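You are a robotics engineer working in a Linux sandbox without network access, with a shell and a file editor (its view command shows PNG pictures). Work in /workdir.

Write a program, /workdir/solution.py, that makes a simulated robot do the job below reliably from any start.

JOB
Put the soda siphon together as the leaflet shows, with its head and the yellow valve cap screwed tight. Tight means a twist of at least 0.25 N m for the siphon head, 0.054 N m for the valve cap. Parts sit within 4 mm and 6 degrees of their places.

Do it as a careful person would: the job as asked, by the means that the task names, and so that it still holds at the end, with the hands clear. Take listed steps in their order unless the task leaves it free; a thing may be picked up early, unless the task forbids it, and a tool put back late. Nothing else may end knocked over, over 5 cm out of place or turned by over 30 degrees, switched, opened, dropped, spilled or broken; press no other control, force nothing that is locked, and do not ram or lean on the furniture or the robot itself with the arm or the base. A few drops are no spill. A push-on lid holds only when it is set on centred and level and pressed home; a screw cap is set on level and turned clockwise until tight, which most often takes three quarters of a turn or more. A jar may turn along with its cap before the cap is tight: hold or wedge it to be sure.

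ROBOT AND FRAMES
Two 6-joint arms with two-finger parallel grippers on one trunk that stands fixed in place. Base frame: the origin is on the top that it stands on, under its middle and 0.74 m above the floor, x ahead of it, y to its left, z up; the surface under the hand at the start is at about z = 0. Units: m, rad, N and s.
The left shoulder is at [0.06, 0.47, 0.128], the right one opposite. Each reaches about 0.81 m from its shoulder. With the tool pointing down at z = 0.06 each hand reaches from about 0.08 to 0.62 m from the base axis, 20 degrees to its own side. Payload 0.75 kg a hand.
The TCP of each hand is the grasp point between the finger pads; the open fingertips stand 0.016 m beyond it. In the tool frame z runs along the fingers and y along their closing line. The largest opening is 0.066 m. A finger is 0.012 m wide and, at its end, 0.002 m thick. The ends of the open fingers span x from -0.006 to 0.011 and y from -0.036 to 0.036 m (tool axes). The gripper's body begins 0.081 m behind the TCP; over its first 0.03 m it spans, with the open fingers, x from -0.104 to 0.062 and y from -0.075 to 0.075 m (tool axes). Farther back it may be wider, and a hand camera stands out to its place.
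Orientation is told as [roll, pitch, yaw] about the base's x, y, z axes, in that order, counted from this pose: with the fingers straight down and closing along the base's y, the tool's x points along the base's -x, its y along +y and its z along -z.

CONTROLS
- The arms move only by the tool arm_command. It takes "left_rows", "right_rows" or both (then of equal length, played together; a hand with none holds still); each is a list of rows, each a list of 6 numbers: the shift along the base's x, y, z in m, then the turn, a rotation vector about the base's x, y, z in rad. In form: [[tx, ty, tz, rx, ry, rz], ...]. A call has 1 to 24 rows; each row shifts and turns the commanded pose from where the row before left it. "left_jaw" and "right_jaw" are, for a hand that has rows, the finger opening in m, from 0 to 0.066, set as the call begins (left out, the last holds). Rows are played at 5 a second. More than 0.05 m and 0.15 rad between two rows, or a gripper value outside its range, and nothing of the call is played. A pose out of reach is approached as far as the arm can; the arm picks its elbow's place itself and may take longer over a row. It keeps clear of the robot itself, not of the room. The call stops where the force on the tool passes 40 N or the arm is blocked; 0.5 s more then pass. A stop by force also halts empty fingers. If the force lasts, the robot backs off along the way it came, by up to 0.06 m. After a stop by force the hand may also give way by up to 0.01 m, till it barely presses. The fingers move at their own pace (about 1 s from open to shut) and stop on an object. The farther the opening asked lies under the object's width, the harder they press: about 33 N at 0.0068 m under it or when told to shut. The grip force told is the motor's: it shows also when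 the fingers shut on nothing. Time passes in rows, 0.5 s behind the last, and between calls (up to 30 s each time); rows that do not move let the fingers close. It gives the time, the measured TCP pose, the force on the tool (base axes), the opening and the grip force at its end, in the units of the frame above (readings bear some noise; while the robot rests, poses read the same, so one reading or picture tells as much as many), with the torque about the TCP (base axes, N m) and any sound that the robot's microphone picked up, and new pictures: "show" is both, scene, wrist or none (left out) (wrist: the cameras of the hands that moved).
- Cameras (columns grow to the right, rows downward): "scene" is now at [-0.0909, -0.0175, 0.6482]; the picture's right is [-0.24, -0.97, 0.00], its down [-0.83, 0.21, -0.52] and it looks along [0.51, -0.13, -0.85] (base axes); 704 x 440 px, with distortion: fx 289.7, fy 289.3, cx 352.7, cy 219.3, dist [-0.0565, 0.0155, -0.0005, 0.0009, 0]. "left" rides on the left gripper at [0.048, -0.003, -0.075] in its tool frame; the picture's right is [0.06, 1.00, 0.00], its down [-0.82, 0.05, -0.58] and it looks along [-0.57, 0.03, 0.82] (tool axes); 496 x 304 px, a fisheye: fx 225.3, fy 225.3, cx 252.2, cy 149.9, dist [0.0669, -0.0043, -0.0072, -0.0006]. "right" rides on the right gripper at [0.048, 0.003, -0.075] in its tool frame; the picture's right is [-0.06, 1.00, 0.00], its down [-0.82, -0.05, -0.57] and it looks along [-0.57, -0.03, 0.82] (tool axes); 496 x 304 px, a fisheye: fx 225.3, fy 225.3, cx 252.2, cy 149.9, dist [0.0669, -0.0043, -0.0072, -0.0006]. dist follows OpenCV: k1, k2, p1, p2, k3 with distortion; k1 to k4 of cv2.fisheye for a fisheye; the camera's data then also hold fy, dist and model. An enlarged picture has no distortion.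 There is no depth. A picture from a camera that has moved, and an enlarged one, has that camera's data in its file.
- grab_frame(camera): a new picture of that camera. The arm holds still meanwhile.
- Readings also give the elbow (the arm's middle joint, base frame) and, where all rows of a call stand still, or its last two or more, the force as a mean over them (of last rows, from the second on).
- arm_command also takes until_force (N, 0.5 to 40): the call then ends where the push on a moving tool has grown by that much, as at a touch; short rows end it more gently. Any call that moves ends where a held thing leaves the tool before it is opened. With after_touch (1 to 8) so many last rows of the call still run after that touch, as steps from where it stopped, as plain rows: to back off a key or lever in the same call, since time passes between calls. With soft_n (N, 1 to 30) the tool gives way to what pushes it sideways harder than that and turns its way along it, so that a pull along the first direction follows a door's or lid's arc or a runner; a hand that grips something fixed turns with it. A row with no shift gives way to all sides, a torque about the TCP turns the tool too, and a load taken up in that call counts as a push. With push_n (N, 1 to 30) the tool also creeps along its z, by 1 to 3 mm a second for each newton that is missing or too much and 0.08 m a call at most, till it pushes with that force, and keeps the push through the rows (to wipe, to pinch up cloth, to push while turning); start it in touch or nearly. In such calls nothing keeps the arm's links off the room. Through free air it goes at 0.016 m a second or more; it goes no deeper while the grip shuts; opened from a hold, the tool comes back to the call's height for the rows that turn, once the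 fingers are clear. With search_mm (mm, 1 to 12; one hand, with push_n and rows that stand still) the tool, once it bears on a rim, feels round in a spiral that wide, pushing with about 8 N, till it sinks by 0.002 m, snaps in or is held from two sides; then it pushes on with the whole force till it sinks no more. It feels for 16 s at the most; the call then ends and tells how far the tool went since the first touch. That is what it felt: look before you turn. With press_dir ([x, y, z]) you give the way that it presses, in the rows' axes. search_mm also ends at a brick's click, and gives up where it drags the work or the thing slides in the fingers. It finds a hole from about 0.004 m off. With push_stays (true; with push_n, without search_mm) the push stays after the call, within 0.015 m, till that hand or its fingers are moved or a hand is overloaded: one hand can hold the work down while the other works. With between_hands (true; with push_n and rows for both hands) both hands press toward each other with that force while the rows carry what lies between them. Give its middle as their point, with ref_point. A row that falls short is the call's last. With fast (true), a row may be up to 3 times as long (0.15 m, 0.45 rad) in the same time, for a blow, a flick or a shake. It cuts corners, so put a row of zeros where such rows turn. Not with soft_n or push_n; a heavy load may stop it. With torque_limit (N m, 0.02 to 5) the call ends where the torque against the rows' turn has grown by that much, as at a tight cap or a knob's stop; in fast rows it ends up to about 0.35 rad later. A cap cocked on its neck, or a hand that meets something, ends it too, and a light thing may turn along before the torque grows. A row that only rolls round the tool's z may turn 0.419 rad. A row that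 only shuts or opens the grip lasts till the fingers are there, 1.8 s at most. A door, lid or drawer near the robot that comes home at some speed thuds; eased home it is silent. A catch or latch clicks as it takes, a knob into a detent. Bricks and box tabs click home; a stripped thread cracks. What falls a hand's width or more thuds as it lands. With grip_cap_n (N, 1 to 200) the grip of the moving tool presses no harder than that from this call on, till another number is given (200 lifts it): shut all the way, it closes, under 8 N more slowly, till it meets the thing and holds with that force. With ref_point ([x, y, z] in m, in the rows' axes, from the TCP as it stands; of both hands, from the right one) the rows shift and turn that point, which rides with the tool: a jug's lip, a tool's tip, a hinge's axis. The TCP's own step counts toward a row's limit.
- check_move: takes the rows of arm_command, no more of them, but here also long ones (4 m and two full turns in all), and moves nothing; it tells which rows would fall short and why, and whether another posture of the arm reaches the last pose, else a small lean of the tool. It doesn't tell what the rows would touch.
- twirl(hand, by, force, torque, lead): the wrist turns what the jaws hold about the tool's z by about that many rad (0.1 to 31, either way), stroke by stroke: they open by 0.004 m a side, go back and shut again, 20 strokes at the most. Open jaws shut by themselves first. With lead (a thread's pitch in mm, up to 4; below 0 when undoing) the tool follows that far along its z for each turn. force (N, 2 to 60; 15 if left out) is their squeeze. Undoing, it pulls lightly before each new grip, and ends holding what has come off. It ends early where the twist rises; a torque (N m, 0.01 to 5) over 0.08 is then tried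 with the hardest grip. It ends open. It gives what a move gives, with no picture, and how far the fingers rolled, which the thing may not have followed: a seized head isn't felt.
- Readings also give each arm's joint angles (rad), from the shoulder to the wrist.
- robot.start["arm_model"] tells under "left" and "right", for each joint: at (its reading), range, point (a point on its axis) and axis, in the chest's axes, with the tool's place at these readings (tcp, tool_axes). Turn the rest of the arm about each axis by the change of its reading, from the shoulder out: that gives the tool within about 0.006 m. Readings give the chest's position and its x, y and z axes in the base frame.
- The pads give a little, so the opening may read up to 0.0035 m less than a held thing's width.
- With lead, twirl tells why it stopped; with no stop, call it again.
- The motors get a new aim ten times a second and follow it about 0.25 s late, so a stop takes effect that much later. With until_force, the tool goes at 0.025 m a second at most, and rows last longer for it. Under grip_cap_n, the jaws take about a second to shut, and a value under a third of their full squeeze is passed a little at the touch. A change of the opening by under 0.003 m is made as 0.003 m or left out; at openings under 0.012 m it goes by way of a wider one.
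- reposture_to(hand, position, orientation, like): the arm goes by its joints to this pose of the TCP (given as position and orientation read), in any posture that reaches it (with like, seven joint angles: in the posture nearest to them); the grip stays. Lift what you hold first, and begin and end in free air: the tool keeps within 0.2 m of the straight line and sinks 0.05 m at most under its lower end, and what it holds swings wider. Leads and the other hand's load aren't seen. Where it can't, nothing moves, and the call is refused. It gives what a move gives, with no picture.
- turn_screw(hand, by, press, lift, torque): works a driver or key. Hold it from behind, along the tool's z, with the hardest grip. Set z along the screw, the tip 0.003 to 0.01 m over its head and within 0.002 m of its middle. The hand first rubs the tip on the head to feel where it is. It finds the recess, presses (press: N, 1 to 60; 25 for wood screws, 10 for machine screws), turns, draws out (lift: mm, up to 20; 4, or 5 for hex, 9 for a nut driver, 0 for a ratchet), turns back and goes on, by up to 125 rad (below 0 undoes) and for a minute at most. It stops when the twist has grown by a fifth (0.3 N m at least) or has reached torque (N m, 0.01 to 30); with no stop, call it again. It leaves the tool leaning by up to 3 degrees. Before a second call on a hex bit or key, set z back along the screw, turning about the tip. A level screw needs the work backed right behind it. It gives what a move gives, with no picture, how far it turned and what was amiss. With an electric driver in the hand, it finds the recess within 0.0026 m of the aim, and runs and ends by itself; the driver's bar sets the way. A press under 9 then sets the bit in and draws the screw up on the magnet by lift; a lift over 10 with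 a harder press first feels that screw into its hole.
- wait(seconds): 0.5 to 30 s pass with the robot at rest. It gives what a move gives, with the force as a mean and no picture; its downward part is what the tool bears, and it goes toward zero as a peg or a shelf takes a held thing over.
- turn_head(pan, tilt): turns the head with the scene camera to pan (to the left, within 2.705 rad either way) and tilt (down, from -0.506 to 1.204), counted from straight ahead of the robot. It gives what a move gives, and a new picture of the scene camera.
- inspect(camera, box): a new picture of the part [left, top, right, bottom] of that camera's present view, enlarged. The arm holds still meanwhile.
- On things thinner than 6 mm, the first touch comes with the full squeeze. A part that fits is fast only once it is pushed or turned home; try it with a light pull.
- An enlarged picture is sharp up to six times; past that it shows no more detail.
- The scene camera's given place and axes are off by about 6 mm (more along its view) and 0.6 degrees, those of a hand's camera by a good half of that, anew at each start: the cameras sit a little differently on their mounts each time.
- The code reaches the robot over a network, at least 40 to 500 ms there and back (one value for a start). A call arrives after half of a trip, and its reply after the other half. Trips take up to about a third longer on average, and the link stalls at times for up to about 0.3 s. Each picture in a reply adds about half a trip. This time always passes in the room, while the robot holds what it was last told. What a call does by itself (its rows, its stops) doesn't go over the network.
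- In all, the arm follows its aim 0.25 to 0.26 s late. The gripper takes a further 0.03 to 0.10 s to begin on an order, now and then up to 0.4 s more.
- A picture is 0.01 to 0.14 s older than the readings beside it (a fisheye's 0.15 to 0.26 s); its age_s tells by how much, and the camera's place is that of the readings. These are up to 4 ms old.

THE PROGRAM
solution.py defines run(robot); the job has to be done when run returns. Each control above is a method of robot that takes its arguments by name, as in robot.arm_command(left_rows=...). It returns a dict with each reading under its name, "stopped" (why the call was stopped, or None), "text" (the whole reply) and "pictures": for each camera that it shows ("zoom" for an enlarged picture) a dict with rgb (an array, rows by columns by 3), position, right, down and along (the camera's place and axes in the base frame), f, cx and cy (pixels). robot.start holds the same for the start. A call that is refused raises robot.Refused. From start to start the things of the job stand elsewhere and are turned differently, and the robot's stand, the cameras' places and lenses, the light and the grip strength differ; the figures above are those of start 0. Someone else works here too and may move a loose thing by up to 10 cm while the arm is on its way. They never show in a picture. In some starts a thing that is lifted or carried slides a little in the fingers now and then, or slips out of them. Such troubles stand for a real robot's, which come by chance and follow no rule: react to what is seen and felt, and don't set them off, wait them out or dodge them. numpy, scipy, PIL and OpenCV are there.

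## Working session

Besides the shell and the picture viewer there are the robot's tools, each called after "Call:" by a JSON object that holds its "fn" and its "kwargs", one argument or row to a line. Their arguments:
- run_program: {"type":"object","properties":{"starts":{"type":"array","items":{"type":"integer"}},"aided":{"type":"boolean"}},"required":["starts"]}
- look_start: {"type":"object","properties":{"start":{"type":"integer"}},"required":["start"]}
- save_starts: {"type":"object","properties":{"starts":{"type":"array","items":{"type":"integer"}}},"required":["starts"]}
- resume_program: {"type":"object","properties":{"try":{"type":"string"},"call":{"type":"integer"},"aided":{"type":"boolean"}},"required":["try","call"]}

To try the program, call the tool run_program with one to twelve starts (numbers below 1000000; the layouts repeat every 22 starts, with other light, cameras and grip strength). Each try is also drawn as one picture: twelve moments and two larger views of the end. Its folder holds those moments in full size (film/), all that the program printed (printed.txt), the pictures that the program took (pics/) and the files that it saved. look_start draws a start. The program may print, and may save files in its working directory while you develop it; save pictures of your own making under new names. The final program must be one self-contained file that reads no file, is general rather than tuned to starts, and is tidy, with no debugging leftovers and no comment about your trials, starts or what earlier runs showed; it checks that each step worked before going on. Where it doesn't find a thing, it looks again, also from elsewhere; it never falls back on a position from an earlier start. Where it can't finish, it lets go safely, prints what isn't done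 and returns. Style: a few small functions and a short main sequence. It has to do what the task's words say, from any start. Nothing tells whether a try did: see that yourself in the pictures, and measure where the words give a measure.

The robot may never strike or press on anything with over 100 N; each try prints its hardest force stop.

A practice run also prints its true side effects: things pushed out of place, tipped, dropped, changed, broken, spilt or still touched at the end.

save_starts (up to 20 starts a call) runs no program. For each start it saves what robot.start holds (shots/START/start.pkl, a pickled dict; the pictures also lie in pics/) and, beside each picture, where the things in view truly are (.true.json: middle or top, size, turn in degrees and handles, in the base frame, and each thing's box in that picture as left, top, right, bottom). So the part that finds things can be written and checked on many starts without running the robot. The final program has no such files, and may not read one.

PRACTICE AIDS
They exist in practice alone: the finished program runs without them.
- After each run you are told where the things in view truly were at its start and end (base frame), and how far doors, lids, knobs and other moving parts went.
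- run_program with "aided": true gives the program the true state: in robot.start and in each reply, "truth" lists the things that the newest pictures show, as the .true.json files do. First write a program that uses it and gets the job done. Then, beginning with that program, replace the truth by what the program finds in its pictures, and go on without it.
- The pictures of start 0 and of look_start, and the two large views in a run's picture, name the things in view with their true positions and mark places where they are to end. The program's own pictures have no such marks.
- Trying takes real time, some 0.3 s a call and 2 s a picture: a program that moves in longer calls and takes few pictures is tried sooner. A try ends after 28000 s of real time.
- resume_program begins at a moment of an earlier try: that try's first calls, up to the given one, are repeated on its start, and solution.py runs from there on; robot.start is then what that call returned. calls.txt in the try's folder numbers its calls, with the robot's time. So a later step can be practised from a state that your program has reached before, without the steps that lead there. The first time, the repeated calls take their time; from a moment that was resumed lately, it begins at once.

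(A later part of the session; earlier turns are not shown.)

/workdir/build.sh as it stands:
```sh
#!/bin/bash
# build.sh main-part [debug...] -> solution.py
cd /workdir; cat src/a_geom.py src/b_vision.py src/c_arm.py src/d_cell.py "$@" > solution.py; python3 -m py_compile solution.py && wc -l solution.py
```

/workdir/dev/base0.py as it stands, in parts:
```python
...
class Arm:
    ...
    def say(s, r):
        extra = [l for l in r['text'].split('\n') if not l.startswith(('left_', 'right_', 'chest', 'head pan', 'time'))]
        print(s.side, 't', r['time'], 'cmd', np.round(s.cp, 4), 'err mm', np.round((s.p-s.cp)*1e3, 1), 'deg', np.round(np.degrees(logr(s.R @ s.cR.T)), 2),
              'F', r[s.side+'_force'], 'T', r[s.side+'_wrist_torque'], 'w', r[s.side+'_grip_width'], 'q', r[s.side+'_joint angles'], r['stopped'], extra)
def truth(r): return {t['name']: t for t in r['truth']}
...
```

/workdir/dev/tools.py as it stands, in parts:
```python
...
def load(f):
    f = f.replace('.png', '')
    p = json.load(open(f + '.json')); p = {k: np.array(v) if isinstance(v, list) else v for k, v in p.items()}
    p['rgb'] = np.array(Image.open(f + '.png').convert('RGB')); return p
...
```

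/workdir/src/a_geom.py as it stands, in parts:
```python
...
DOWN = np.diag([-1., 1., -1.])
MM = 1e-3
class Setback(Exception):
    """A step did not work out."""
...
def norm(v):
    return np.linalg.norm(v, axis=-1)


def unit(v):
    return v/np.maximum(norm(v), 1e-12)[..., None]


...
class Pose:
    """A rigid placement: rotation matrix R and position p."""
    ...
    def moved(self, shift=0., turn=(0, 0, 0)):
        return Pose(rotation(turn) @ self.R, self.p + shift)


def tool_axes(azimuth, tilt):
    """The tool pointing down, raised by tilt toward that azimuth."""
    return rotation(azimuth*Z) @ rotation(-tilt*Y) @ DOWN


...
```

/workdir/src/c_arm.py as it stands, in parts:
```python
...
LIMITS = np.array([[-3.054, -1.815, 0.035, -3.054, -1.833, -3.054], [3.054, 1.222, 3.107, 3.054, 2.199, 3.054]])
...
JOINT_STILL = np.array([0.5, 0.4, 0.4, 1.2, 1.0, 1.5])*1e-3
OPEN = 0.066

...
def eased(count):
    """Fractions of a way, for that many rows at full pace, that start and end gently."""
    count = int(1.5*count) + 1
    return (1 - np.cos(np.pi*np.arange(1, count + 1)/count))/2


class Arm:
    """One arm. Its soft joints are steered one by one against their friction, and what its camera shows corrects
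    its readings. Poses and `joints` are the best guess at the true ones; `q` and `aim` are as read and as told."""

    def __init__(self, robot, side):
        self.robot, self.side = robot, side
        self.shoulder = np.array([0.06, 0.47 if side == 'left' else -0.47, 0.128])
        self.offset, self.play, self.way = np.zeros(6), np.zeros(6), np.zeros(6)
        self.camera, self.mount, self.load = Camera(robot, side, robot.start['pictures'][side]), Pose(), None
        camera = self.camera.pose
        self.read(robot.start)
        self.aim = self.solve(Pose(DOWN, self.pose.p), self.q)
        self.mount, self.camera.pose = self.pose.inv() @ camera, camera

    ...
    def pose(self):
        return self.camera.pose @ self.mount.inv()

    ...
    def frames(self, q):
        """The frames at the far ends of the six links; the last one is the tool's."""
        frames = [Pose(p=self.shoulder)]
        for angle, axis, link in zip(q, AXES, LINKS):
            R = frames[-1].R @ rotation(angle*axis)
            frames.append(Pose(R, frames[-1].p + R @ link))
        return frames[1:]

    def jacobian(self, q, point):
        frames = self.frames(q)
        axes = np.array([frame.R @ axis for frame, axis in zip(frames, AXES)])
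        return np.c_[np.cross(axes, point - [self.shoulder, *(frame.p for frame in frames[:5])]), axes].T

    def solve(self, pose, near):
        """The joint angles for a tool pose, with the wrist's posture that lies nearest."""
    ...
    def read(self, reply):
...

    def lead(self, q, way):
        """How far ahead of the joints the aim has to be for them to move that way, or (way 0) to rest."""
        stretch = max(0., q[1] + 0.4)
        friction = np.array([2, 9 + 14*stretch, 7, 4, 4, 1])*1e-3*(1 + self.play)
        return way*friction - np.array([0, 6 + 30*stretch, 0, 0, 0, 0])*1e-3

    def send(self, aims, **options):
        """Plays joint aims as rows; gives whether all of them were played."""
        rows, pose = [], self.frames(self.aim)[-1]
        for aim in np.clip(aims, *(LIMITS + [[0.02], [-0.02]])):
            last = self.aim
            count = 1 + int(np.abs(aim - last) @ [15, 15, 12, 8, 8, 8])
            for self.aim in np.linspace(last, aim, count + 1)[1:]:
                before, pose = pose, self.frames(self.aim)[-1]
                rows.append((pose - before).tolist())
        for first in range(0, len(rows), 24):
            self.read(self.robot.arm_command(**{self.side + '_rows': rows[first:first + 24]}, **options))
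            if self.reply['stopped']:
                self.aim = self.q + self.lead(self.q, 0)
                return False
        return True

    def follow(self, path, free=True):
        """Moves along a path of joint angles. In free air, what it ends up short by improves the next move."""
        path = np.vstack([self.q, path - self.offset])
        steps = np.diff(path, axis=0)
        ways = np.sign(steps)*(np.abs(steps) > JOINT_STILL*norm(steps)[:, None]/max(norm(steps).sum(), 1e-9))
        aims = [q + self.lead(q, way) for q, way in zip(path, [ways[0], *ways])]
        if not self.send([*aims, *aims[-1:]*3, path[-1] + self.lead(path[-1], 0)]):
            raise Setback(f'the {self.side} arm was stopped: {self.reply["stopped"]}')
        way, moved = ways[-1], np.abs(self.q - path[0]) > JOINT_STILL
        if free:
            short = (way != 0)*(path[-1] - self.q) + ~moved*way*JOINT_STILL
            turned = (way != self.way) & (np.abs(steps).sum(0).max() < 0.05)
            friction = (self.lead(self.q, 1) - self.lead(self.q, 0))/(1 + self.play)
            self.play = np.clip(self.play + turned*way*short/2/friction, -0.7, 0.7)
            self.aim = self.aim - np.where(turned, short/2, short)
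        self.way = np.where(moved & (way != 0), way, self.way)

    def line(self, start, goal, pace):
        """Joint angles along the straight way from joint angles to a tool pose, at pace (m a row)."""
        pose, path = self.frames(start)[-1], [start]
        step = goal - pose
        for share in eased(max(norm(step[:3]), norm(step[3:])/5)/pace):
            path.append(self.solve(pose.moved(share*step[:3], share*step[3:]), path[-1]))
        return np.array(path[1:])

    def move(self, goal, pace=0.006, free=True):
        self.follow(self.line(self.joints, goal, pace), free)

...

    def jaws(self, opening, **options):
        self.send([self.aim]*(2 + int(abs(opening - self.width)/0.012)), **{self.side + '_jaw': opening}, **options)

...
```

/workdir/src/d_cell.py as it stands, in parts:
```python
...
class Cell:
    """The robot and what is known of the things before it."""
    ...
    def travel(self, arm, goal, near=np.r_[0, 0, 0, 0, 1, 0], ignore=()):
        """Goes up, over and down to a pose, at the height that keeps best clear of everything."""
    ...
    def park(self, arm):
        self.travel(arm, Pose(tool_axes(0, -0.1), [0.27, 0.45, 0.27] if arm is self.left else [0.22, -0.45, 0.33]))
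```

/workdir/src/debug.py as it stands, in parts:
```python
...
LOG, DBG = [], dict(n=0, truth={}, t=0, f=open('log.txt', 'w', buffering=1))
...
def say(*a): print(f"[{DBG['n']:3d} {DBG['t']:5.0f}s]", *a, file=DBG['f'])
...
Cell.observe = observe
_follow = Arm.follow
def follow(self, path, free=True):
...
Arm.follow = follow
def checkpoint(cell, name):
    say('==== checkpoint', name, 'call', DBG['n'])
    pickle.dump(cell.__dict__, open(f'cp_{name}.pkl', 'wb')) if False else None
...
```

```bash
cd /workdir && python3 -c "
import pickle, numpy as np
np.set_printoptions(precision=1, suppress=True, linewidth=200)
L=pickle.load(open('runs/004_start3/log.pkl','rb'))
c=None
for n,k,r in L[:48]:
    if n!='arm_command' or 'left_rows' not in k: continue
    rows=np.array(k['left_rows']); p=np.array(r['left_position'])
    c = p.copy() if c is None else c+rows[:,:3].sum(0)
    print(len(rows), r['time'], rows[:,:3].sum(0)*1e3, (p-c)*1e3, np.array(r['left_orientation'])*1e3)
" | head -44
```

```text
2 1.0 [ 0. 50.  0.] [0. 0. 0.] [26. 14.  0.]
14 4.5 [ 0.   0.  33.8] [2.7 6.3 0.8] [  -40.  -763. -1360.]
7 6.6 [-122.2 -160.6  -38. ] [-0.5 12.2  5.6] [  -19.  -766. -1381.]
1 8.0 [2. 0. 0.] [-2.1 10.7  4.8] [  -18.  -766. -1382.]
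1 8.8 [2. 0. 0.] [-2.7 11.   5.3] [  -17.  -768. -1384.]
1 9.7 [2. 0. 0.] [-2.2 10.9  5.3] [  -17.  -770. -1382.]
1 10.6 [2. 0. 0.] [-1.7 11.   4.7] [  -19.  -770. -1382.]
1 11.5 [2. 0. 0.] [-1.4 11.2  5.1] [  -17.  -771. -1382.]
1 12.4 [2. 0. 0.] [-1.5 11.7  5.4] [  -17.  -771. -1382.]
1 13.2 [-2.  0.  0.] [ 0.6 11.6  5.5] [  -17.  -771. -1382.]
1 14.1 [-2.  0.  0.] [ 1.5 10.8  5.5] [  -17.  -772. -1380.]
1 15.0 [-2.  0.  0.] [ 1.7 10.5  5.8] [  -17.  -772. -1380.]
1 15.9 [-2.  0.  0.] [ 1.6 10.3  5.5] [  -17.  -771. -1382.]
1 16.7 [-2.  0.  0.] [1.7 9.7 5.1] [  -17.  -771. -1382.]
1 17.6 [-2.  0.  0.] [2.4 9.3 4.9] [  -17.  -771. -1382.]
1 18.5 [0. 2. 0.] [2.4 7.8 4. ] [  -17.  -768. -1382.]
1 19.4 [0. 2. 0.] [2.  6.8 0.4] [  -17.  -761. -1382.]
1 20.2 [0. 2. 0.] [ 1.6  5.7 -3.6] [  -17.  -754. -1382.]
1 21.1 [0. 2. 0.] [ 1.7  4.9 -6.3] [  -17.  -749. -1382.]
1 22.0 [0. 2. 0.] [ 1.2  5.  -7.1] [  -17.  -749. -1381.]
1 22.9 [0. 2. 0.] [ 0.5  4.9 -6.4] [  -18.  -749. -1382.]
1 23.7 [ 0. -2.  0.] [ 0.5  7.1 -6.3] [  -18.  -749. -1382.]
1 24.6 [ 0. -2.  0.] [ 0.5  9.1 -6.1] [  -17.  -750. -1382.]
1 25.5 [ 0. -2.  0.] [ 0.5 10.2 -3.4] [  -17.  -756. -1382.]
1 26.4 [ 0. -2.  0.] [ 0.7 11.3 -0.6] [  -17.  -763. -1382.]
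1 27.2 [ 0. -2.  0.] [ 0.1 12.   2.9] [  -17.  -770. -1383.]
1 28.1 [ 0. -2.  0.] [ 0.4 11.8  5.1] [  -16.  -773. -1382.]
1 29.0 [0. 0. 2.] [ 0.6 10.6  4.5] [  -16.  -773. -1382.]
1 29.9 [0. 0. 2.] [ 0.5 11.2  3.8] [  -16.  -772. -1382.]
1 30.7 [0. 0. 2.] [ 0.4 11.3  3.4] [  -16.  -772. -1382.]
1 31.6 [0. 0. 2.] [ 0.3 10.3  5.1] [  -16.  -773. -1382.]
1 32.4 [0. 0. 2.] [ 0.2 11.   4. ] [  -17.  -772. -1382.]
1 33.3 [0. 0. 2.] [ 0.3 10.8  3.3] [  -16.  -772. -1382.]
1 34.2 [ 0.  0. -2.] [ 0.3 10.7  5.5] [  -16.  -772. -1382.]
1 35.0 [ 0.  0. -2.] [0.4 9.8 8.2] [  -16.  -779. -1382.]
1 36.0 [ 0.  0. -2.] [ 0.2 10.2  7.1] [  -16.  -775. -1382.]
1 36.9 [ 0.  0. -2.] [0.4 9.8 7.9] [  -16.  -777. -1383.]
1 37.8 [ 0.  0. -2.] [0.6 9.6 8.6] [  -18.  -776. -1380.]
1 38.7 [ 0.  0. -2.] [0.3 9.4 8.1] [  -17.  -776. -1382.]
6 40.5 [0. 0. 0.] [0.5 9.6 7.3] [  -17.  -775. -1382.]
2 41.8 [  0.   0. -40.] [0.5 9.7 7.7] [  -17.  -775. -1382.]
3 43.6 [ 0.  0. 70.] [ 0.8 12.4  2.7] [  -18.  -773. -1387.]
7 45.7 [ 50. 200.   0.] [2.3 7.  6.2] [  -22.  -776. -1375.]
```

```bash
cd /workdir && cat > src/t2.py <<'EOF'
def run(robot):
    cell = Cell(robot); L = cell.left
    L.move(Pose(DOWN, L.pose.p - 0.03*X + 0.03*Y), 0.02)
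    cell.travel(L, Pose(tool_axes(-1.4, 0.7), [0.15, -0.03, 0.33]))
    def row(x=0, y=0, z=0, rz=0): return [x*1e-3, y*1e-3, z*1e-3, 0, 0, rz]
    kinds = dict(A=lambda s: [row(1.5*s)], B=lambda s: [row(1.5*s/8)]*8, C=lambda s: [row(1.5*s)] + [row()]*7,
                 D=lambda s: [row(1.5*s, 0, 8), row(0, 0, -8)], E=lambda s: [row(1.5*s, 0, 8), row(), row(), row(), row(0, 0, -8)],
                 F=lambda s: [row(0, 0, 2)]*4 + [row(0, 0, -2)]*3 + [row(1.5*s, 0, -2)], G=lambda s: [row(1.5*s, 0, 2), row(0, 0, -2)],
                 H=lambda s: [row(1.5*s, 0, 30), row(0, 0, -30)])
    s = 1
    for name, kind in kinds.items():
        robot.arm_command(left_rows=[row(5*s)])
        xs = [robot.arm_command(left_rows=kind(s))['left_position'][0]*1e3 - 1.5*s*i for i in range(20)]
        xs = np.array(xs) - np.mean(xs)
        say(name, xs.round(1), 'sd', xs.std().round(2), 'step sd', np.diff(xs).std().round(2))
        s = -s
EOF
./build.sh src/t2.py src/debug.py
```

```text
695 solution.py
```

Call:
{"fn": "run_program", "kwargs": {
  "starts": [3]
}}

```text
start 3: the program ran to its end; ended at 277 s after 173 calls; force stops 0; side effects: none; picture: runs/008_start3/film.png
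truly, at the start (base frame, m): siphon bottle middle [0.163, -0.055, 0.111], turned -79.0 degrees; neck sleeve middle [0.212, 0.254, 0.034], turned -98.0 degrees; sealing ring middle [0.202, 0.185, 0.035], turned -98.0 degrees; riser tube middle [0.192, 0.116, 0.108], turned -98.0 degrees; siphon head middle [0.164, -0.209, 0.036], turned -104.0 degrees; valve cap middle [0.19, -0.327, 0.009], turned -119.0 degrees; leaflet middle [0.378, -0.386, 0.133], turned -99.0 degrees; drying block middle [0.202, 0.185, 0.017], turned -98.0 degrees
truly, at the end (base frame, m): siphon bottle middle [0.163, -0.055, 0.111], turned -79.0 degrees; neck sleeve middle [0.212, 0.254, 0.034], turned -98.0 degrees; sealing ring middle [0.202, 0.185, 0.035], turned -98.0 degrees; riser tube middle [0.192, 0.116, 0.108], turned -98.0 degrees; siphon head middle [0.164, -0.209, 0.036], turned -104.0 degrees; valve cap middle [0.19, -0.327, 0.009], turned -119.0 degrees; leaflet middle [0.378, -0.386, 0.133], turned -99.0 degrees; drying block middle [0.202, 0.185, 0.017], turned -98.0 degrees
```

```bash
cd /workdir && tail -8 runs/008_start3/log.txt | cut -c1-230
```

```text
[ 26    37s] A [ 0.5  0.6  0.6  0.3  0.2 -0.2  0.2  0.1 -0.2  0.3  0.6 -0.6 -0.2  0.2 -0.2 -0.4 -0.7 -0.2 -0.6 -1.2] sd 0.48 step sd 0.43
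[ 47    83s] B [ 0.9  0.3  0.4 -0.   0.3  0.1  0.4  0.2 -0.4  0.1  0.1 -0.4  0.9  0.6 -0.4 -0.1  0.6 -1.3 -1.2 -0.2] sd 0.57 step sd 0.71
[ 68   129s] C [ 0.4  0.6  0.2  0.9  0.7 -0.1 -0.  -0.   0.3 -0.5 -0.  -0.5 -0.6 -0.7 -1.1 -0.2  0.3 -0.   0.9 -0.3] sd 0.53 step sd 0.57
[ 89   152s] D [-0.8 -0.7  0.3 -0.2  1.   0.2 -0.5 -0.3  0.3  0.5 -0.3 -0.   0.2 -0.2  0.7  0.7  0.4 -0.1 -1.1  0.3] sd 0.52 step sd 0.69
[110   186s] E [ 0.1 -0.3  0.8  1.4  0.9  1.4  0.5 -0.2  0.9  0.1 -1.5 -0.7 -0.5 -1.  -0.5 -0.4 -1.5 -1.2  0.5  0.6] sd 0.87 step sd 0.84
[131   232s] F [-0.2  0.7  0.2 -0.4 -0.7  0.1  0.3  0.4  0.  -0.5 -0.4  0.1  0.1 -0.8 -0.2  0.1  0.8  0.4 -0.5 -0.3] sd 0.43 step sd 0.54
[152   255s] G [ 0.5  1.3  0.2  1.5  0.8 -0.2  0.4  0.3 -0.7  0.3 -0.5 -0.4 -0.4 -0.7 -0.6 -0.2 -0.3 -0.5 -0.2 -0.7] sd 0.64 step sd 0.67
[173   277s] H [ 0.6  1.4  0.  -0.1 -0.2  0.1  0.5 -0.8  0.6  0.7  0.  -0.9 -0.9 -2.2 -1.5  0.2  1.5  1.5 -0.9 -0.2] sd 0.95 step sd 1.05
```

```bash
cd /workdir && python3 - <<'EOF'
s=open('src/c_arm.py').read()
a=s.index('    def lead(self'); b=s.index('    def jaws(self')
new='''    def send(self, aims, **options):
        """Plays joint aims as rows; gives whether all of them were played."""
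        rows, pose = [], self.frames(self.aim)[-1]
        for aim in np.clip(aims, *(LIMITS + [[0.02], [-0.02]])):
            count = 1 + int(np.abs(aim - self.aim) @ [15, 15, 12, 8, 8, 8])
            for self.aim in np.linspace(self.aim, aim, count + 1)[1:]:
                before, pose = pose, self.frames(self.aim)[-1]
                rows.append((pose - before).tolist())
        for first in range(0, len(rows), 24):
            self.read(self.robot.arm_command(**{self.side + '_rows': rows[first:first + 24]}, **options))
            if self.reply['stopped']:
                self.aim, self.way = self.q + lead(self.q, 0), np.zeros(6)
                return False
        return True

    def follow(self, path):
        """Moves along a path of joint angles, with the aim so far ahead of each joint as its friction needs."""
        path, aims = np.vstack([self.q, path - self.offset]), []
        for before, q in zip(path, path[1:]):
            self.way = np.where(np.abs(q - before) > JOINT_STILL/len(path), np.sign(q - before), self.way)
            if not aims and len(path) > 2:
                aims.append(before + lead(before, self.way))
            aims.append(q + lead(q, self.way))
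        if not self.send(aims):
            raise Setback(f'the {self.side} arm was stopped ({self.reply["stopped"]})')
        self.aim = self.q + lead(self.q, self.way)

    def line(self, start, goal, pace):
        """Joint angles along the straight way from joint angles to a tool pose, at pace (m a row)."""
        pose, path = self.frames(start)[-1], [start]
        step = goal - pose
        for share in eased(max(norm(step[:3]), norm(step[3:])/5)/pace):
            path.append(self.solve(pose.moved(share*step[:3], share*step[3:]), path[-1]))
        return np.array(path[1:])

    def move(self, goal, pace=0.008):
        self.follow(self.line(self.joints, goal, pace))

    def nudge(self, error, point):
        """One small step. Shoulder and elbow have much friction, so they only turn back where it pays."""
        J, options = self.jacobian(self.joints, point)/FINE[:, None], []
        for used in product([1], [1, 0], [1, 0], [1], [1], [1]):
            step = np.linalg.solve((J*used).T @ (J*used) + 400*np.eye(6), (J*used).T @ (error/FINE))
            options.append((norm(J @ step - error/FINE)**2 + 3*np.sum((step*self.way)[1:3] < 0), step))
        self.follow(self.joints + min(options, key=lambda option: option[0])[1][None])

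    def glide(self, goal, point=np.zeros(3), step=3*MM):
        """Takes a point of the tool frame straight to its place in small, corrected steps.

        Gives whether it got there; it gives up where something holds it back."""
        along, left = unit(goal(point) - self.pose(point)), []
        for _ in range(int(1.5*norm(goal(point) - self.pose(point))/step) + 10):
            error = np.r_[goal(point) - self.pose(point), (goal - self.pose)[3:]]
            left.append(error[:3] @ along)
            if norm(error/FINE) < 2.5:
                return True
            if len(left) > 4 and left[-4] - left[-1] < min(step, left[-1]/2):
                return False
            error[:3] -= along*max(left[-1] - step, 0)
            self.nudge(error, self.pose(point))
        return left[-1] < 2*MM

'''
s=s[:a]+new+s[b:]
s=s.replace('''class Arm:''','''def lead(q, way):
    """How far ahead of the joints the aim has to be for them to move that way."""
    stretch = max(0., q[1] + 0.4)
    return (way*np.array([2, 9 + 14*stretch, 7, 4, 4, 1]) - [0, 6 + 30*stretch, 0, 0, 0, 0])*1e-3


class Arm:''')
s=s.replace("self.offset, self.play, self.way = np.zeros(6), np.zeros(6), np.zeros(6)","self.offset, self.way = np.zeros(6), np.zeros(6)")
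s=s.replace("OPEN = 0.066","FINE = np.array([0.3*MM, 0.3*MM, 0.6*MM, 0.01, 0.01, 0.01])\nOPEN = 0.066")
open('src/c_arm.py','w').write(s)
s=open('src/debug.py').read()
a=s.index('_follow = Arm.follow'); b=s.index('def checkpoint')
s=s[:a]+'''_follow, _glide = Arm.follow, Arm.glide
def follow(self, path):
    start = self.pose
    try: _follow(self, path)
    finally:
        goal = self.frames(path[-1])[-1]; e = self.pose - goal
        if len(path) > 1: say(f"{self.side} move by {((goal.p-start.p)*1e3).round(0)} to {(goal.p*1e3).round(0)} err {(e[:3]*1e3).round(1)} {np.degrees(e[3:]).round(1)} q {self.q} w {self.width}")
        elif 'trace' in DBG: DBG['trace'].append((self.pose, self.reply[self.side+'_force']))
def glide(self, goal, point=np.zeros(3), *a, **k):
    DBG['trace'] = []; start = self.pose(point); ok = _glide(self, goal, point, *a, **k)
    e = np.array([p(point) - goal(point) for p, _ in DBG['trace']]).reshape(-1, 3)*1e3; al = unit(goal(point) - start)
    side = norm(e - np.outer(e @ al, al))
    say(f"{self.side} glide by {((goal(point)-start)*1e3).round(1)} {ok} err {((self.pose(point)-goal(point))*1e3).round(1)} {np.degrees((self.pose-goal)[3:]).round(1)} left {' '.join(f'{v:.0f}' for v in -e @ al)} side {' '.join(f'{v:.1f}' for v in side)} F {self.reply[self.side+'_force']} w {self.width}")
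    return ok
Arm.follow, Arm.glide = follow, glide
'''+s[b:]
open('src/debug.py','w').write(s)
EOF
cat > src/t2.py <<'EOF'
def run(robot):
    cell = Cell(robot); L, R = cell.arms
    rng = np.random.default_rng(0)
    for arm, g in ((L, Pose(tool_axes(-1.4, 0.7), [0.15, -0.06, 0.29])), (R, Pose(DOWN, [0.15, -0.05, 0.30]))):
        arm.move(Pose(DOWN, arm.pose.p - 0.03*X + 0.03*np.sign(arm.shoulder[1])*Y), 0.02)
        if arm is L: cell.park(R)
        else: cell.park(L)
        cell.travel(arm, g); arm.glide(g)
        for i in range(4):
            arm.glide(g.moved(rng.normal(size=3)*0.002))
        p = arm.pose; arm.read(robot.wait(seconds=3)); say('creep', (arm.pose - p)*1e3); arm.read(robot.wait(seconds=10)); say('creep', (arm.pose - p)*1e3)
        arm.glide(g); arm.glide(g.moved(-0.025*Z))
        p = arm.pose; arm.read(robot.wait(seconds=3)); say('creep', (arm.pose - p)*1e3); arm.read(robot.wait(seconds=10)); say('creep', (arm.pose - p)*1e3)
        p = arm.pose; arm.jaws(0.03); say('jaws', (arm.pose - p)*1e3)
        arm.glide(g, step=0.004)
EOF
./build.sh src/t2.py src/debug.py
```

```text
713 solution.py
```

Call:
{"fn": "run_program", "kwargs": {
  "starts": [3],
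  "aided": true
}}

```text
start 3: the program ran to its end; ended at 221 s after 120 calls; force stops 0; side effects: none; picture: runs/009_start3/film.png
truly, at the start (base frame, m): siphon bottle middle [0.163, -0.055, 0.111], turned -79.0 degrees; neck sleeve middle [0.212, 0.254, 0.034], turned -98.0 degrees; sealing ring middle [0.202, 0.185, 0.035], turned -98.0 degrees; riser tube middle [0.192, 0.116, 0.108], turned -98.0 degrees; siphon head middle [0.164, -0.209, 0.036], turned -104.0 degrees; valve cap middle [0.19, -0.327, 0.009], turned -119.0 degrees; leaflet middle [0.378, -0.386, 0.133], turned -99.0 degrees; drying block middle [0.202, 0.185, 0.017], turned -98.0 degrees
truly, at the end (base frame, m): siphon bottle middle [0.163, -0.055, 0.111], turned -79.0 degrees; neck sleeve middle [0.212, 0.254, 0.034], turned -98.0 degrees; sealing ring middle [0.202, 0.185, 0.035], turned -98.0 degrees; riser tube middle [0.192, 0.116, 0.108], turned -98.0 degrees; siphon head middle [0.164, -0.209, 0.036], turned -104.0 degrees; valve cap middle [0.19, -0.327, 0.009], turned -119.0 degrees; drying block middle [0.202, 0.185, 0.017], turned -98.0 degrees
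```

```bash
cd /workdir && cat runs/009_start3/log.txt | cut -c1-230
```

```text
[  2     5s] left move by [-30.  30.  -0.] to [255.  86. 296.] err [-2.5  2.6 12.2] [-0.4 -0.2 -0. ] q [-1.1   0.31  0.88 -0.    1.95 -1.1 ] w 0.066
[  5    19s] right move by [ -84. -267.   32.] to [ 220. -450.  330.] err [-2.  -0.9  4.8] [ 0.4 -0.2 -0. ] q [ 0.1  -0.53  1.7   0.02  2.06  0.11] w 0.066
[  7    30s] left move by [-103. -148.  -18.] to [150. -60. 290.] err [ 3.2  1.7 -4.7] [0.5 0.  0.2] q [-1.4   0.17  1.31  0.    0.97 -0.  ] w 0.066
[ 13    36s] left glide by [-3.2 -1.7  4.7] False err [ 1.1  1.2 -3.7] [ 0.3 -0.4  0.2] left 3 -0 -1 -3 -0 4 side 1.7 0.8 2.4 1.5 1.2 1.2 F [-1.1, 9.5, -5.3] w 0.066
[ 19    41s] left glide by [-0.8 -1.5  5. ] False err [ 1.1  0.3 -0.4] [ 0.8 -0.4  0.1] left 3 1 -2 -0 -1 1 side 1.6 0.8 0.7 1.4 1.7 1.0 F [-1.8, 4.6, -2.7] w 0.066
[ 22    44s] left glide by [-1.1 -1.1 -0.2] True err [-0.4  0.4 -0.5] [ 0.7 -0.1  0.1] left 0 1 -0 side 2.2 0.1 0.7 F [-0.6, 8.8, -3.9] w 0.066
[ 26    48s] left glide by [ 2.8  2.6 -1.6] True err [-0.4  0.2  0.5] [-0.4  0.1  0.4] left 3 -2 -1 0 side 0.6 0.9 0.9 0.6 F [2.4, -10.4, 4.9] w 0.066
[ 32    53s] left glide by [-4.7 -3.3  1. ] False err [ 1.1  0.1 -2.8] [-0.1 -0.2 -0.1] left 3 -0 0 -1 -1 1 side 1.5 2.1 1.2 1.4 0.5 2.6 F [-2.0, 10.3, -6.4] w 0.066
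[ 33    57s] creep [ 0.6  -0.7   0.4   0.19 -1.53 -0.65]
[ 34    68s] creep [ 1.   -1.4   0.7  -1.67 -1.85 -0.62]
[ 37    70s] left glide by [0.4 2.5 2. ] True err [ 0.3 -0.4  0.4] [ 0.9 -0.2  0.1] left 1 -0 0 side 1.5 1.2 0.6 F [1.2, 1.1, 1.6] w 0.066
[ 49    81s] left glide by [ -0.3   0.4 -25.4] False err [-0.5 -1.1  0.7] [-0.5  0.1  0.1] left 23 19 16 15 13 9 7 4 0 -2 0 1 side 1.4 1.1 1.7 1.3 1.9 1.9 1.1 0.9 1.2 2.2 0.8 1.2 F [1.5, -8.2, 1.6] w 0.066
[ 50    85s] creep [-1.1   0.89 -0.59  1.17  0.21 -2.  ]
[ 51    95s] creep [-2.2   1.8   0.    2.97  0.52 -3.98]
[ 52    97s] jaws [ 0.31  0.21  0.2   0.71 -4.4   2.71]
[ 62   106s] left glide by [ 2.4 -0.9 24.1] True err [-0.5  0.1 -0.8] [0.7 0.3 0.1] left 24 21 15 12 8 6 2 -3 -2 1 side 0.1 0.1 1.5 1.4 0.9 1.1 0.9 0.5 0.5 0.4 F [-1.8, 9.0, -5.6] w 0.03
[ 63   109s] right move by [-30. -30.   0.] to [ 188. -481.  335.] err [ 1.2 -0.3 -0.3] [-0.2  0.2 -0.2] q [-0.08 -0.67  1.78 -0.    2.04 -0.08] w 0.066
[ 67   128s] left move by [120. 510. -19.] to [270. 450. 270.] err [ 0.6 -0.9  1.2] [-0.1  0.2 -0.1] q [-0.09 -0.41  1.84 -0.01  1.82 -0.09] w 0.03
[ 72   151s] right move by [-39. 431. -35.] to [150. -50. 300.] err [-0.7 -0.7  1.8] [ 0.1 -0.2  0.3] q [ 1.36  0.31  0.91 -0.    1.93  1.36] w 0.066
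[ 74   153s] right glide by [ 0.7  0.7 -1.8] True err [ 0.3  0.1 -0.8] [-0.3  0.  -0.2] left 2 -1 side 0.4 0.2 F [-2.3, -10.2, -6.5] w 0.066
[ 76   154s] right glide by [-5.  -0.5 -1.7] True err [0.3 0.  0.9] [-0.8  0.1  0.1] left 3 1 side 0.1 0.8 F [-0.3, -4.0, -1.1] w 0.066
[ 80   158s] right glide by [ 2.9 -0.7  1. ] False err [-0.6  0.9 -0.3] [-0.9  0.2  0.1] left 1 -1 -1 1 side 1.0 0.4 0.4 0.7 F [1.5, 4.9, 4.7] w 0.066
[ 87   164s] right glide by [2.9 2.3 0.6] True err [-0.   0.3  0.5] [-0.5  0.1 -0.2] left 0 1 1 -0 -1 1 -0 side 1.2 2.1 1.1 1.5 1.9 1.3 0.5 F [-1.1, -2.9, -1.3] w 0.066
[ 92   169s] right glide by [ 1.9 -3.7  0.5] False err [-0.7  1.2 -2. ] [-1.3  0.3  0.1] left 2 0 -1 1 2 side 0.2 0.8 1.6 1.0 1.8 F [1.0, 5.1, 2.3] w 0.066
[ 93   172s] creep [-0.3  -0.9   0.4  -3.02  1.99  0.02]
[ 94   183s] creep [-0.1  -1.39  0.8  -3.06  3.95 -1.95]
[ 99   188s] right glide by [-1.9  1.5  0.5] True err [-0.1  0.1  1. ] [ 0.1 -0.1  0.3] left 1 0 -1 -0 -0 side 0.7 1.7 2.0 2.1 1.0 F [2.4, 12.8, 7.1] w 0.066
[111   199s] right glide by [  0.1  -0.1 -26. ] True err [-0.1 -0.6 -0. ] [-0.1 -0.1 -0.1] left 25 21 18 15 12 9 6 3 0 -0 -0 -0 side 0.6 1.5 0.7 0.6 1.5 2.1 0.4 1.0 1.4 1.2 0.9 0.6 F [1.9, 4.2, 0.2] w 0.066
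[112   202s] creep [ 0.    0.41  0.51  5.87 -1.    0.02]
[113   213s] creep [-0.3  -0.09  1.71  8.92 -2.98  0.05]
[114   215s] jaws [ 0.   -0.1   0.5   1.95 -0.    0.01]
[120   221s] right glide by [ 0.4  0.8 22.8] True err [ 0.3  0.2 -0.2] [ 0.2 -0.2  0. ] left 19 16 15 11 5 0 side 0.7 1.6 0.9 0.1 1.0 0.4 F [-2.9, -10.4, -6.4] w 0.03
```

```bash
cd /workdir && cat > dev/lib.py <<'EOF'
import pickle, json, glob, os, time, sys
for f in ('a_geom','b_vision','c_arm','d_cell'): exec(open(f'/workdir/src/{f}.py').read())
from PIL import Image
np.set_printoptions(precision=1, suppress=True, linewidth=220)
class Fake:
    def __init__(s, k): s.start = pickle.load(open(f'/workdir/shots/{k%22}/start.pkl','rb'))
def load(f):
    f = f.replace('.png', '')
    p = json.load(open(f + '.json')); p = {k: np.array(v) if isinstance(v, list) else v for k, v in p.items()}
    p['rgb'] = np.array(Image.open(f + '.png').convert('RGB')); return p
def trace(run, side):
    arm = Arm(Fake(int(run.split('start')[-1])), side); cmd = arm.frames(arm.aim)[-1]; out = []; aim = arm.aim
    for i, (n, k, r) in enumerate(pickle.load(open(run + '/log.pkl', 'rb'))):
        if side + '_position' not in r: continue
        rows = k.get(side + '_rows', [])
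        for row in rows: cmd = cmd.moved(np.array(row[:3]), row[3:])
        arm.read(r); aim = arm.solve(cmd, arm.q)
        tau = -arm.jacobian(arm.q, arm.pose.p).T @ np.r_[r[side+'_force'], r[side+'_wrist_torque']]
        out.append((i + 1, r['time'], len(rows), aim, arm.q.copy(), tau))
    return out
EOF
python3 - <<'EOF'
exec(open('/workdir/dev/lib.py').read())
T=trace('/workdir/runs/009_start3','left')
for a,b in zip(T,T[1:]):
    if 8<=b[0]<=62: print(b[0], b[2], ' | '.join(f"{(b[3]-a[3])[j]*1e3:5.1f} {(b[4]-a[4])[j]*1e3:5.1f} e{(b[3]-b[4])[j]*1e3:5.1f} t{b[5][j]:5.2f}" for j in (0,1,2,4)))
EOF
```

```text
8 1  -2.4  -3.4 e -5.6 t-0.44 |  -2.8  -3.6 e-30.0 t-0.06 |   0.1   5.2 e 16.7 t 2.30 |  -6.7 -12.5 e-28.4 t 1.59
9 1  -2.8   0.0 e -8.4 t 0.12 |  -4.2  -5.7 e-28.5 t 0.10 |   0.2  -0.2 e 17.1 t 2.55 |  -7.1  -4.2 e-31.3 t 1.75
10 1  -2.6  -1.4 e -9.6 t-0.29 |   0.2  -5.1 e-23.3 t 0.35 |   2.4   5.5 e 14.0 t 2.88 |  -5.8  -9.3 e-27.8 t 1.85
11 1  -1.8  -7.1 e -4.3 t-0.36 |   0.2   0.0 e-23.1 t 0.27 |   7.4   1.6 e 19.8 t 2.00 | -10.6  -4.7 e-33.7 t 1.27
12 1   9.1   8.6 e -3.8 t-0.03 |   0.2  -0.5 e-22.4 t-0.30 |   5.8   7.0 e 18.7 t 1.82 |  -5.9 -12.5 e-27.1 t 1.42
13 2  -6.7  -4.1 e -6.4 t-0.26 |  46.3  12.6 e 11.2 t-1.09 | -41.1 -17.3 e -5.1 t-3.23 |  48.0  38.7 e-17.7 t-1.90
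14 1   5.9   2.0 e -2.5 t-0.18 |   0.5   3.0 e  8.8 t-0.83 |  -8.3  -9.5 e -3.9 t-2.59 |   2.8   6.4 e-21.3 t-1.67
15 1  -4.2  -3.7 e -3.0 t-0.25 |   0.1   1.7 e  7.1 t-0.81 |  -8.7  -8.7 e -4.0 t-2.42 |   4.0   3.0 e-20.4 t-1.68
16 1   6.3   3.0 e  0.2 t 0.50 |  -0.1  -0.2 e  7.3 t-1.56 |  -3.7  -6.3 e -1.4 t-3.74 |   4.8   1.4 e-17.1 t-2.15
17 1   0.2   2.1 e -1.7 t 0.43 |   1.4   2.1 e  6.6 t-0.76 |  -0.0  -3.7 e  2.2 t-2.60 |   6.6  10.6 e-21.0 t-1.58
18 1  -6.1  -4.1 e -3.6 t-0.18 |   1.1   2.0 e  5.6 t-1.33 |  -0.1  -2.9 e  5.1 t-3.59 |   0.8   2.0 e-22.2 t-2.14
19 1   6.0   1.2 e  1.2 t 0.51 |   0.4   2.3 e  3.7 t-0.65 |   0.1  -2.8 e  7.9 t-1.72 |   2.4   7.4 e-27.2 t-1.08
20 1   0.1   3.0 e -1.6 t-0.05 |   1.3   0.7 e  4.3 t 0.35 |  -0.1  -1.2 e  9.0 t-0.65 | -12.5 -11.5 e-28.2 t-0.77
21 1  -6.3  -0.2 e -7.7 t-0.64 |   1.1   1.0 e  4.4 t-0.42 |  -0.1  -0.5 e  9.4 t-2.10 |  16.6  11.5 e-23.0 t-1.33
22 1  -2.2  -5.5 e -4.4 t-0.49 |   0.3  -0.3 e  5.0 t-0.65 |  -0.0   2.0 e  7.3 t-2.70 | -10.3  -1.6 e-31.8 t-1.83
23 1  11.1   4.2 e  2.5 t 0.35 |  -0.1   2.0 e  3.0 t 0.34 |  -0.1  -2.5 e  9.7 t 0.16 |  17.1   6.4 e-21.1 t 0.14
24 2   4.7   8.6 e -1.5 t 0.26 | -48.8 -14.7 e-31.0 t 0.39 |  43.3  31.0 e 22.1 t 3.00 | -36.6 -24.1 e-33.6 t 2.01
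25 1  -6.4  -0.1 e -7.8 t-0.47 |  -2.2  -0.9 e-32.4 t 0.61 |   2.5  -0.3 e 25.0 t 3.42 |  -9.4  -7.0 e-36.0 t 2.22
26 1  -2.4  -4.4 e -5.7 t-0.32 |  -1.6  -6.8 e-27.1 t 0.63 |   3.2  11.7 e 16.5 t 3.16 |  -3.1 -13.7 e-25.4 t 1.98
27 1  -5.5  -6.8 e -4.5 t-0.29 |   0.0  -0.1 e-26.9 t-0.98 |   1.6   0.2 e 17.9 t 0.59 |  -9.1  -0.0 e-34.5 t 0.77
28 1  -4.6  -4.4 e -4.7 t-0.37 |   0.2   0.3 e-27.1 t 0.27 |   3.2  -0.9 e 22.1 t 2.25 | -18.3 -20.4 e-32.3 t 1.43
29 1  -0.6  -1.3 e -4.1 t-0.35 |   0.1  -1.5 e-25.5 t 0.54 |   3.6   5.4 e 20.3 t 2.78 |  10.6  -3.8 e-17.9 t 1.97
30 1   4.4  -0.4 e  0.7 t 0.31 |   0.0   0.0 e-25.5 t-0.61 |   1.5  -0.6 e 22.4 t 1.15 |   2.1   9.4 e-25.2 t 1.19
31 1   1.0   0.5 e  1.3 t-0.18 |   0.1  -0.0 e-25.4 t 0.57 |   2.0   3.3 e 21.2 t 2.79 | -15.1  -9.2 e-31.1 t 1.74
32 2   0.6   2.7 e -0.8 t 0.10 |  46.1  12.2 e  8.4 t-1.52 | -41.8 -17.9 e -2.8 t-3.81 |  44.2  27.6 e-14.5 t-2.18
33 0   0.0   0.8 e -1.6 t 0.48 |   0.0   2.9 e  5.5 t-0.31 |   0.0  -5.3 e  2.5 t-1.92 |   0.0   2.3 e-16.9 t-1.26
34 0   0.0   0.7 e -2.3 t-0.10 |   0.0   1.7 e  3.7 t-0.03 |   0.0  -2.6 e  5.1 t-1.05 |   0.0  -1.0 e-15.8 t-0.75
35 1   4.0   0.4 e  1.3 t 0.26 |   4.3   5.4 e  2.7 t-1.86 | -19.2 -23.3 e  9.3 t-3.67 |  25.0  37.8 e-28.7 t-2.00
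36 1   2.4   5.0 e -1.3 t-0.08 |  -0.0   0.5 e  2.1 t-0.79 |  -0.1  -1.1 e 10.3 t-1.68 |   1.7   0.5 e-27.5 t-1.07
37 1  -6.3  -4.4 e -3.2 t-0.70 |   0.0  -0.1 e  2.2 t 0.76 |  -0.2  -0.2 e 10.3 t 0.32 |   2.7   0.3 e-25.1 t-0.18
38 1   6.0  -0.2 e  3.0 t-0.50 |   4.2   1.7 e  4.7 t-1.10 |  -0.2   2.4 e  7.7 t-2.67 |   4.2   2.0 e-22.8 t-1.53
39 2   2.4   2.3 e  3.0 t 0.40 | -44.7 -11.6 e-28.5 t 1.03 |  46.5  34.3 e 19.8 t 3.62 | -46.3 -34.8 e-34.4 t 2.22
40 1   0.1   3.7 e -0.5 t 0.39 |  -1.2  -4.7 e-25.0 t 1.01 |  14.8  22.5 e 12.1 t 3.46 | -20.5 -29.8 e-25.1 t 2.08
41 1  -7.4  -2.5 e -5.5 t 0.13 |   0.2   1.4 e-26.2 t 1.03 |   9.0   2.4 e 18.7 t 3.27 |  -7.8  -5.9 e-27.1 t 1.92
42 1  -1.3  -0.4 e -6.3 t-0.01 |  -0.2  -2.4 e-24.0 t 0.52 |   7.8   7.5 e 19.0 t 3.24 |  -2.1  -1.1 e-28.1 t 2.14
43 1  -0.3  -0.2 e -6.4 t-0.39 |   0.4   0.6 e-24.3 t 0.48 |  10.1  12.2 e 16.9 t 3.05 | -11.3  -9.8 e-29.6 t 1.93
44 1  -1.0  -1.9 e -5.5 t-0.12 |   0.3  -1.1 e-22.9 t 0.95 |  10.1   7.9 e 19.1 t 3.42 | -11.9  -7.8 e-33.7 t 2.01
45 1   5.1   0.8 e -1.3 t 0.38 |   0.3   1.1 e-23.7 t 0.39 |  10.5  10.4 e 19.1 t 2.84 | -12.7 -17.6 e-28.8 t 1.78
46 1   0.3   0.1 e -1.1 t 0.14 |  -0.4  -1.3 e-22.8 t 0.41 |   8.2  14.0 e 13.3 t 2.82 |  -2.2  -8.7 e-22.2 t 1.78
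47 1  -0.2   0.7 e -2.0 t 0.60 |  -0.1  -1.6 e-21.4 t-0.44 |  -0.0   2.8 e 10.4 t 0.64 |   8.5   8.8 e-22.6 t 0.74
48 1  -0.2   0.1 e -2.4 t 0.29 |   0.1   1.0 e-22.3 t-0.04 |   0.2  -1.8 e 12.4 t 1.26 | -20.3 -11.3 e-31.6 t 0.77
49 1  -4.8  -1.7 e -5.4 t-0.07 |  -0.0  -0.0 e-22.3 t-0.08 |  -0.0   0.6 e 11.8 t 2.13 |   9.6  -5.6 e-16.4 t 1.68
50 0   0.0  -1.7 e -3.8 t-0.27 |   0.0  -3.1 e-19.2 t 0.05 |   0.0   5.7 e  6.2 t 2.05 |   0.0  -1.4 e-15.0 t 1.50
51 0   0.0  -1.7 e -2.1 t-0.37 |   0.0  -2.8 e-16.4 t-0.59 |   0.0   1.0 e  5.2 t 0.65 |   0.0   3.6 e-18.6 t 0.69
52 5   0.0  -1.7 e -0.4 t 0.18 |   0.0  -0.5 e-15.9 t 0.08 |   0.0   0.1 e  5.1 t 1.44 |   0.0   0.5 e-19.1 t 0.98
53 1   0.3  -0.2 e  0.1 t 0.33 | -11.7  -1.4 e-26.2 t-0.78 |   7.2   2.3 e 10.0 t 1.01 | -11.6  -2.8 e-27.9 t 1.00
54 1   1.5   0.8 e  0.8 t 0.14 |  -5.3  -4.0 e-27.5 t-1.16 |   0.2  -1.5 e 11.7 t 0.69 |  -6.7  -4.5 e-30.1 t 0.73
55 2   1.6  -0.2 e  2.6 t 0.25 |  41.1   3.3 e 10.3 t-1.35 | -44.0 -27.1 e -5.2 t-3.38 |  43.4  32.8 e-19.5 t-1.84
56 1   3.0   5.6 e -0.0 t 0.14 |   6.7   8.3 e  8.7 t-1.02 | -24.2 -22.1 e -7.3 t-3.40 |  22.5  14.8 e-11.7 t-2.01
57 1  -5.6  -2.1 e -3.5 t-0.52 |   0.3   3.3 e  5.8 t-1.37 | -16.1 -21.2 e -2.3 t-3.31 |  20.6  28.9 e-20.0 t-1.83
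58 1   4.8   0.7 e  0.7 t 0.73 |  -0.2   1.3 e  4.3 t-1.76 | -11.3  -8.9 e -4.6 t-3.57 |   6.8   5.5 e-18.8 t-1.93
59 1   1.2   1.0 e  1.0 t 0.32 |  -0.2  -1.2 e  5.3 t-1.19 | -11.7  -7.8 e -8.5 t-3.16 |   9.6   2.1 e-11.3 t-1.81
60 1   0.3   0.9 e  0.3 t-0.10 |   1.5   1.9 e  4.9 t-0.81 | -10.9 -22.0 e  2.5 t-3.20 |  12.8  22.0 e-20.4 t-2.01
61 1  -4.3   0.2 e -4.1 t-0.57 |   4.9   4.5 e  5.3 t-0.29 |  -0.2  -3.7 e  6.0 t-1.80 |   5.0   6.1 e-21.5 t-1.22
62 1  -0.6  -1.1 e -3.7 t 0.16 |   2.2   2.6 e  4.8 t-1.31 |  -0.2   1.3 e  4.6 t-3.29 |   3.6   4.3 e-22.3 t-1.90
```

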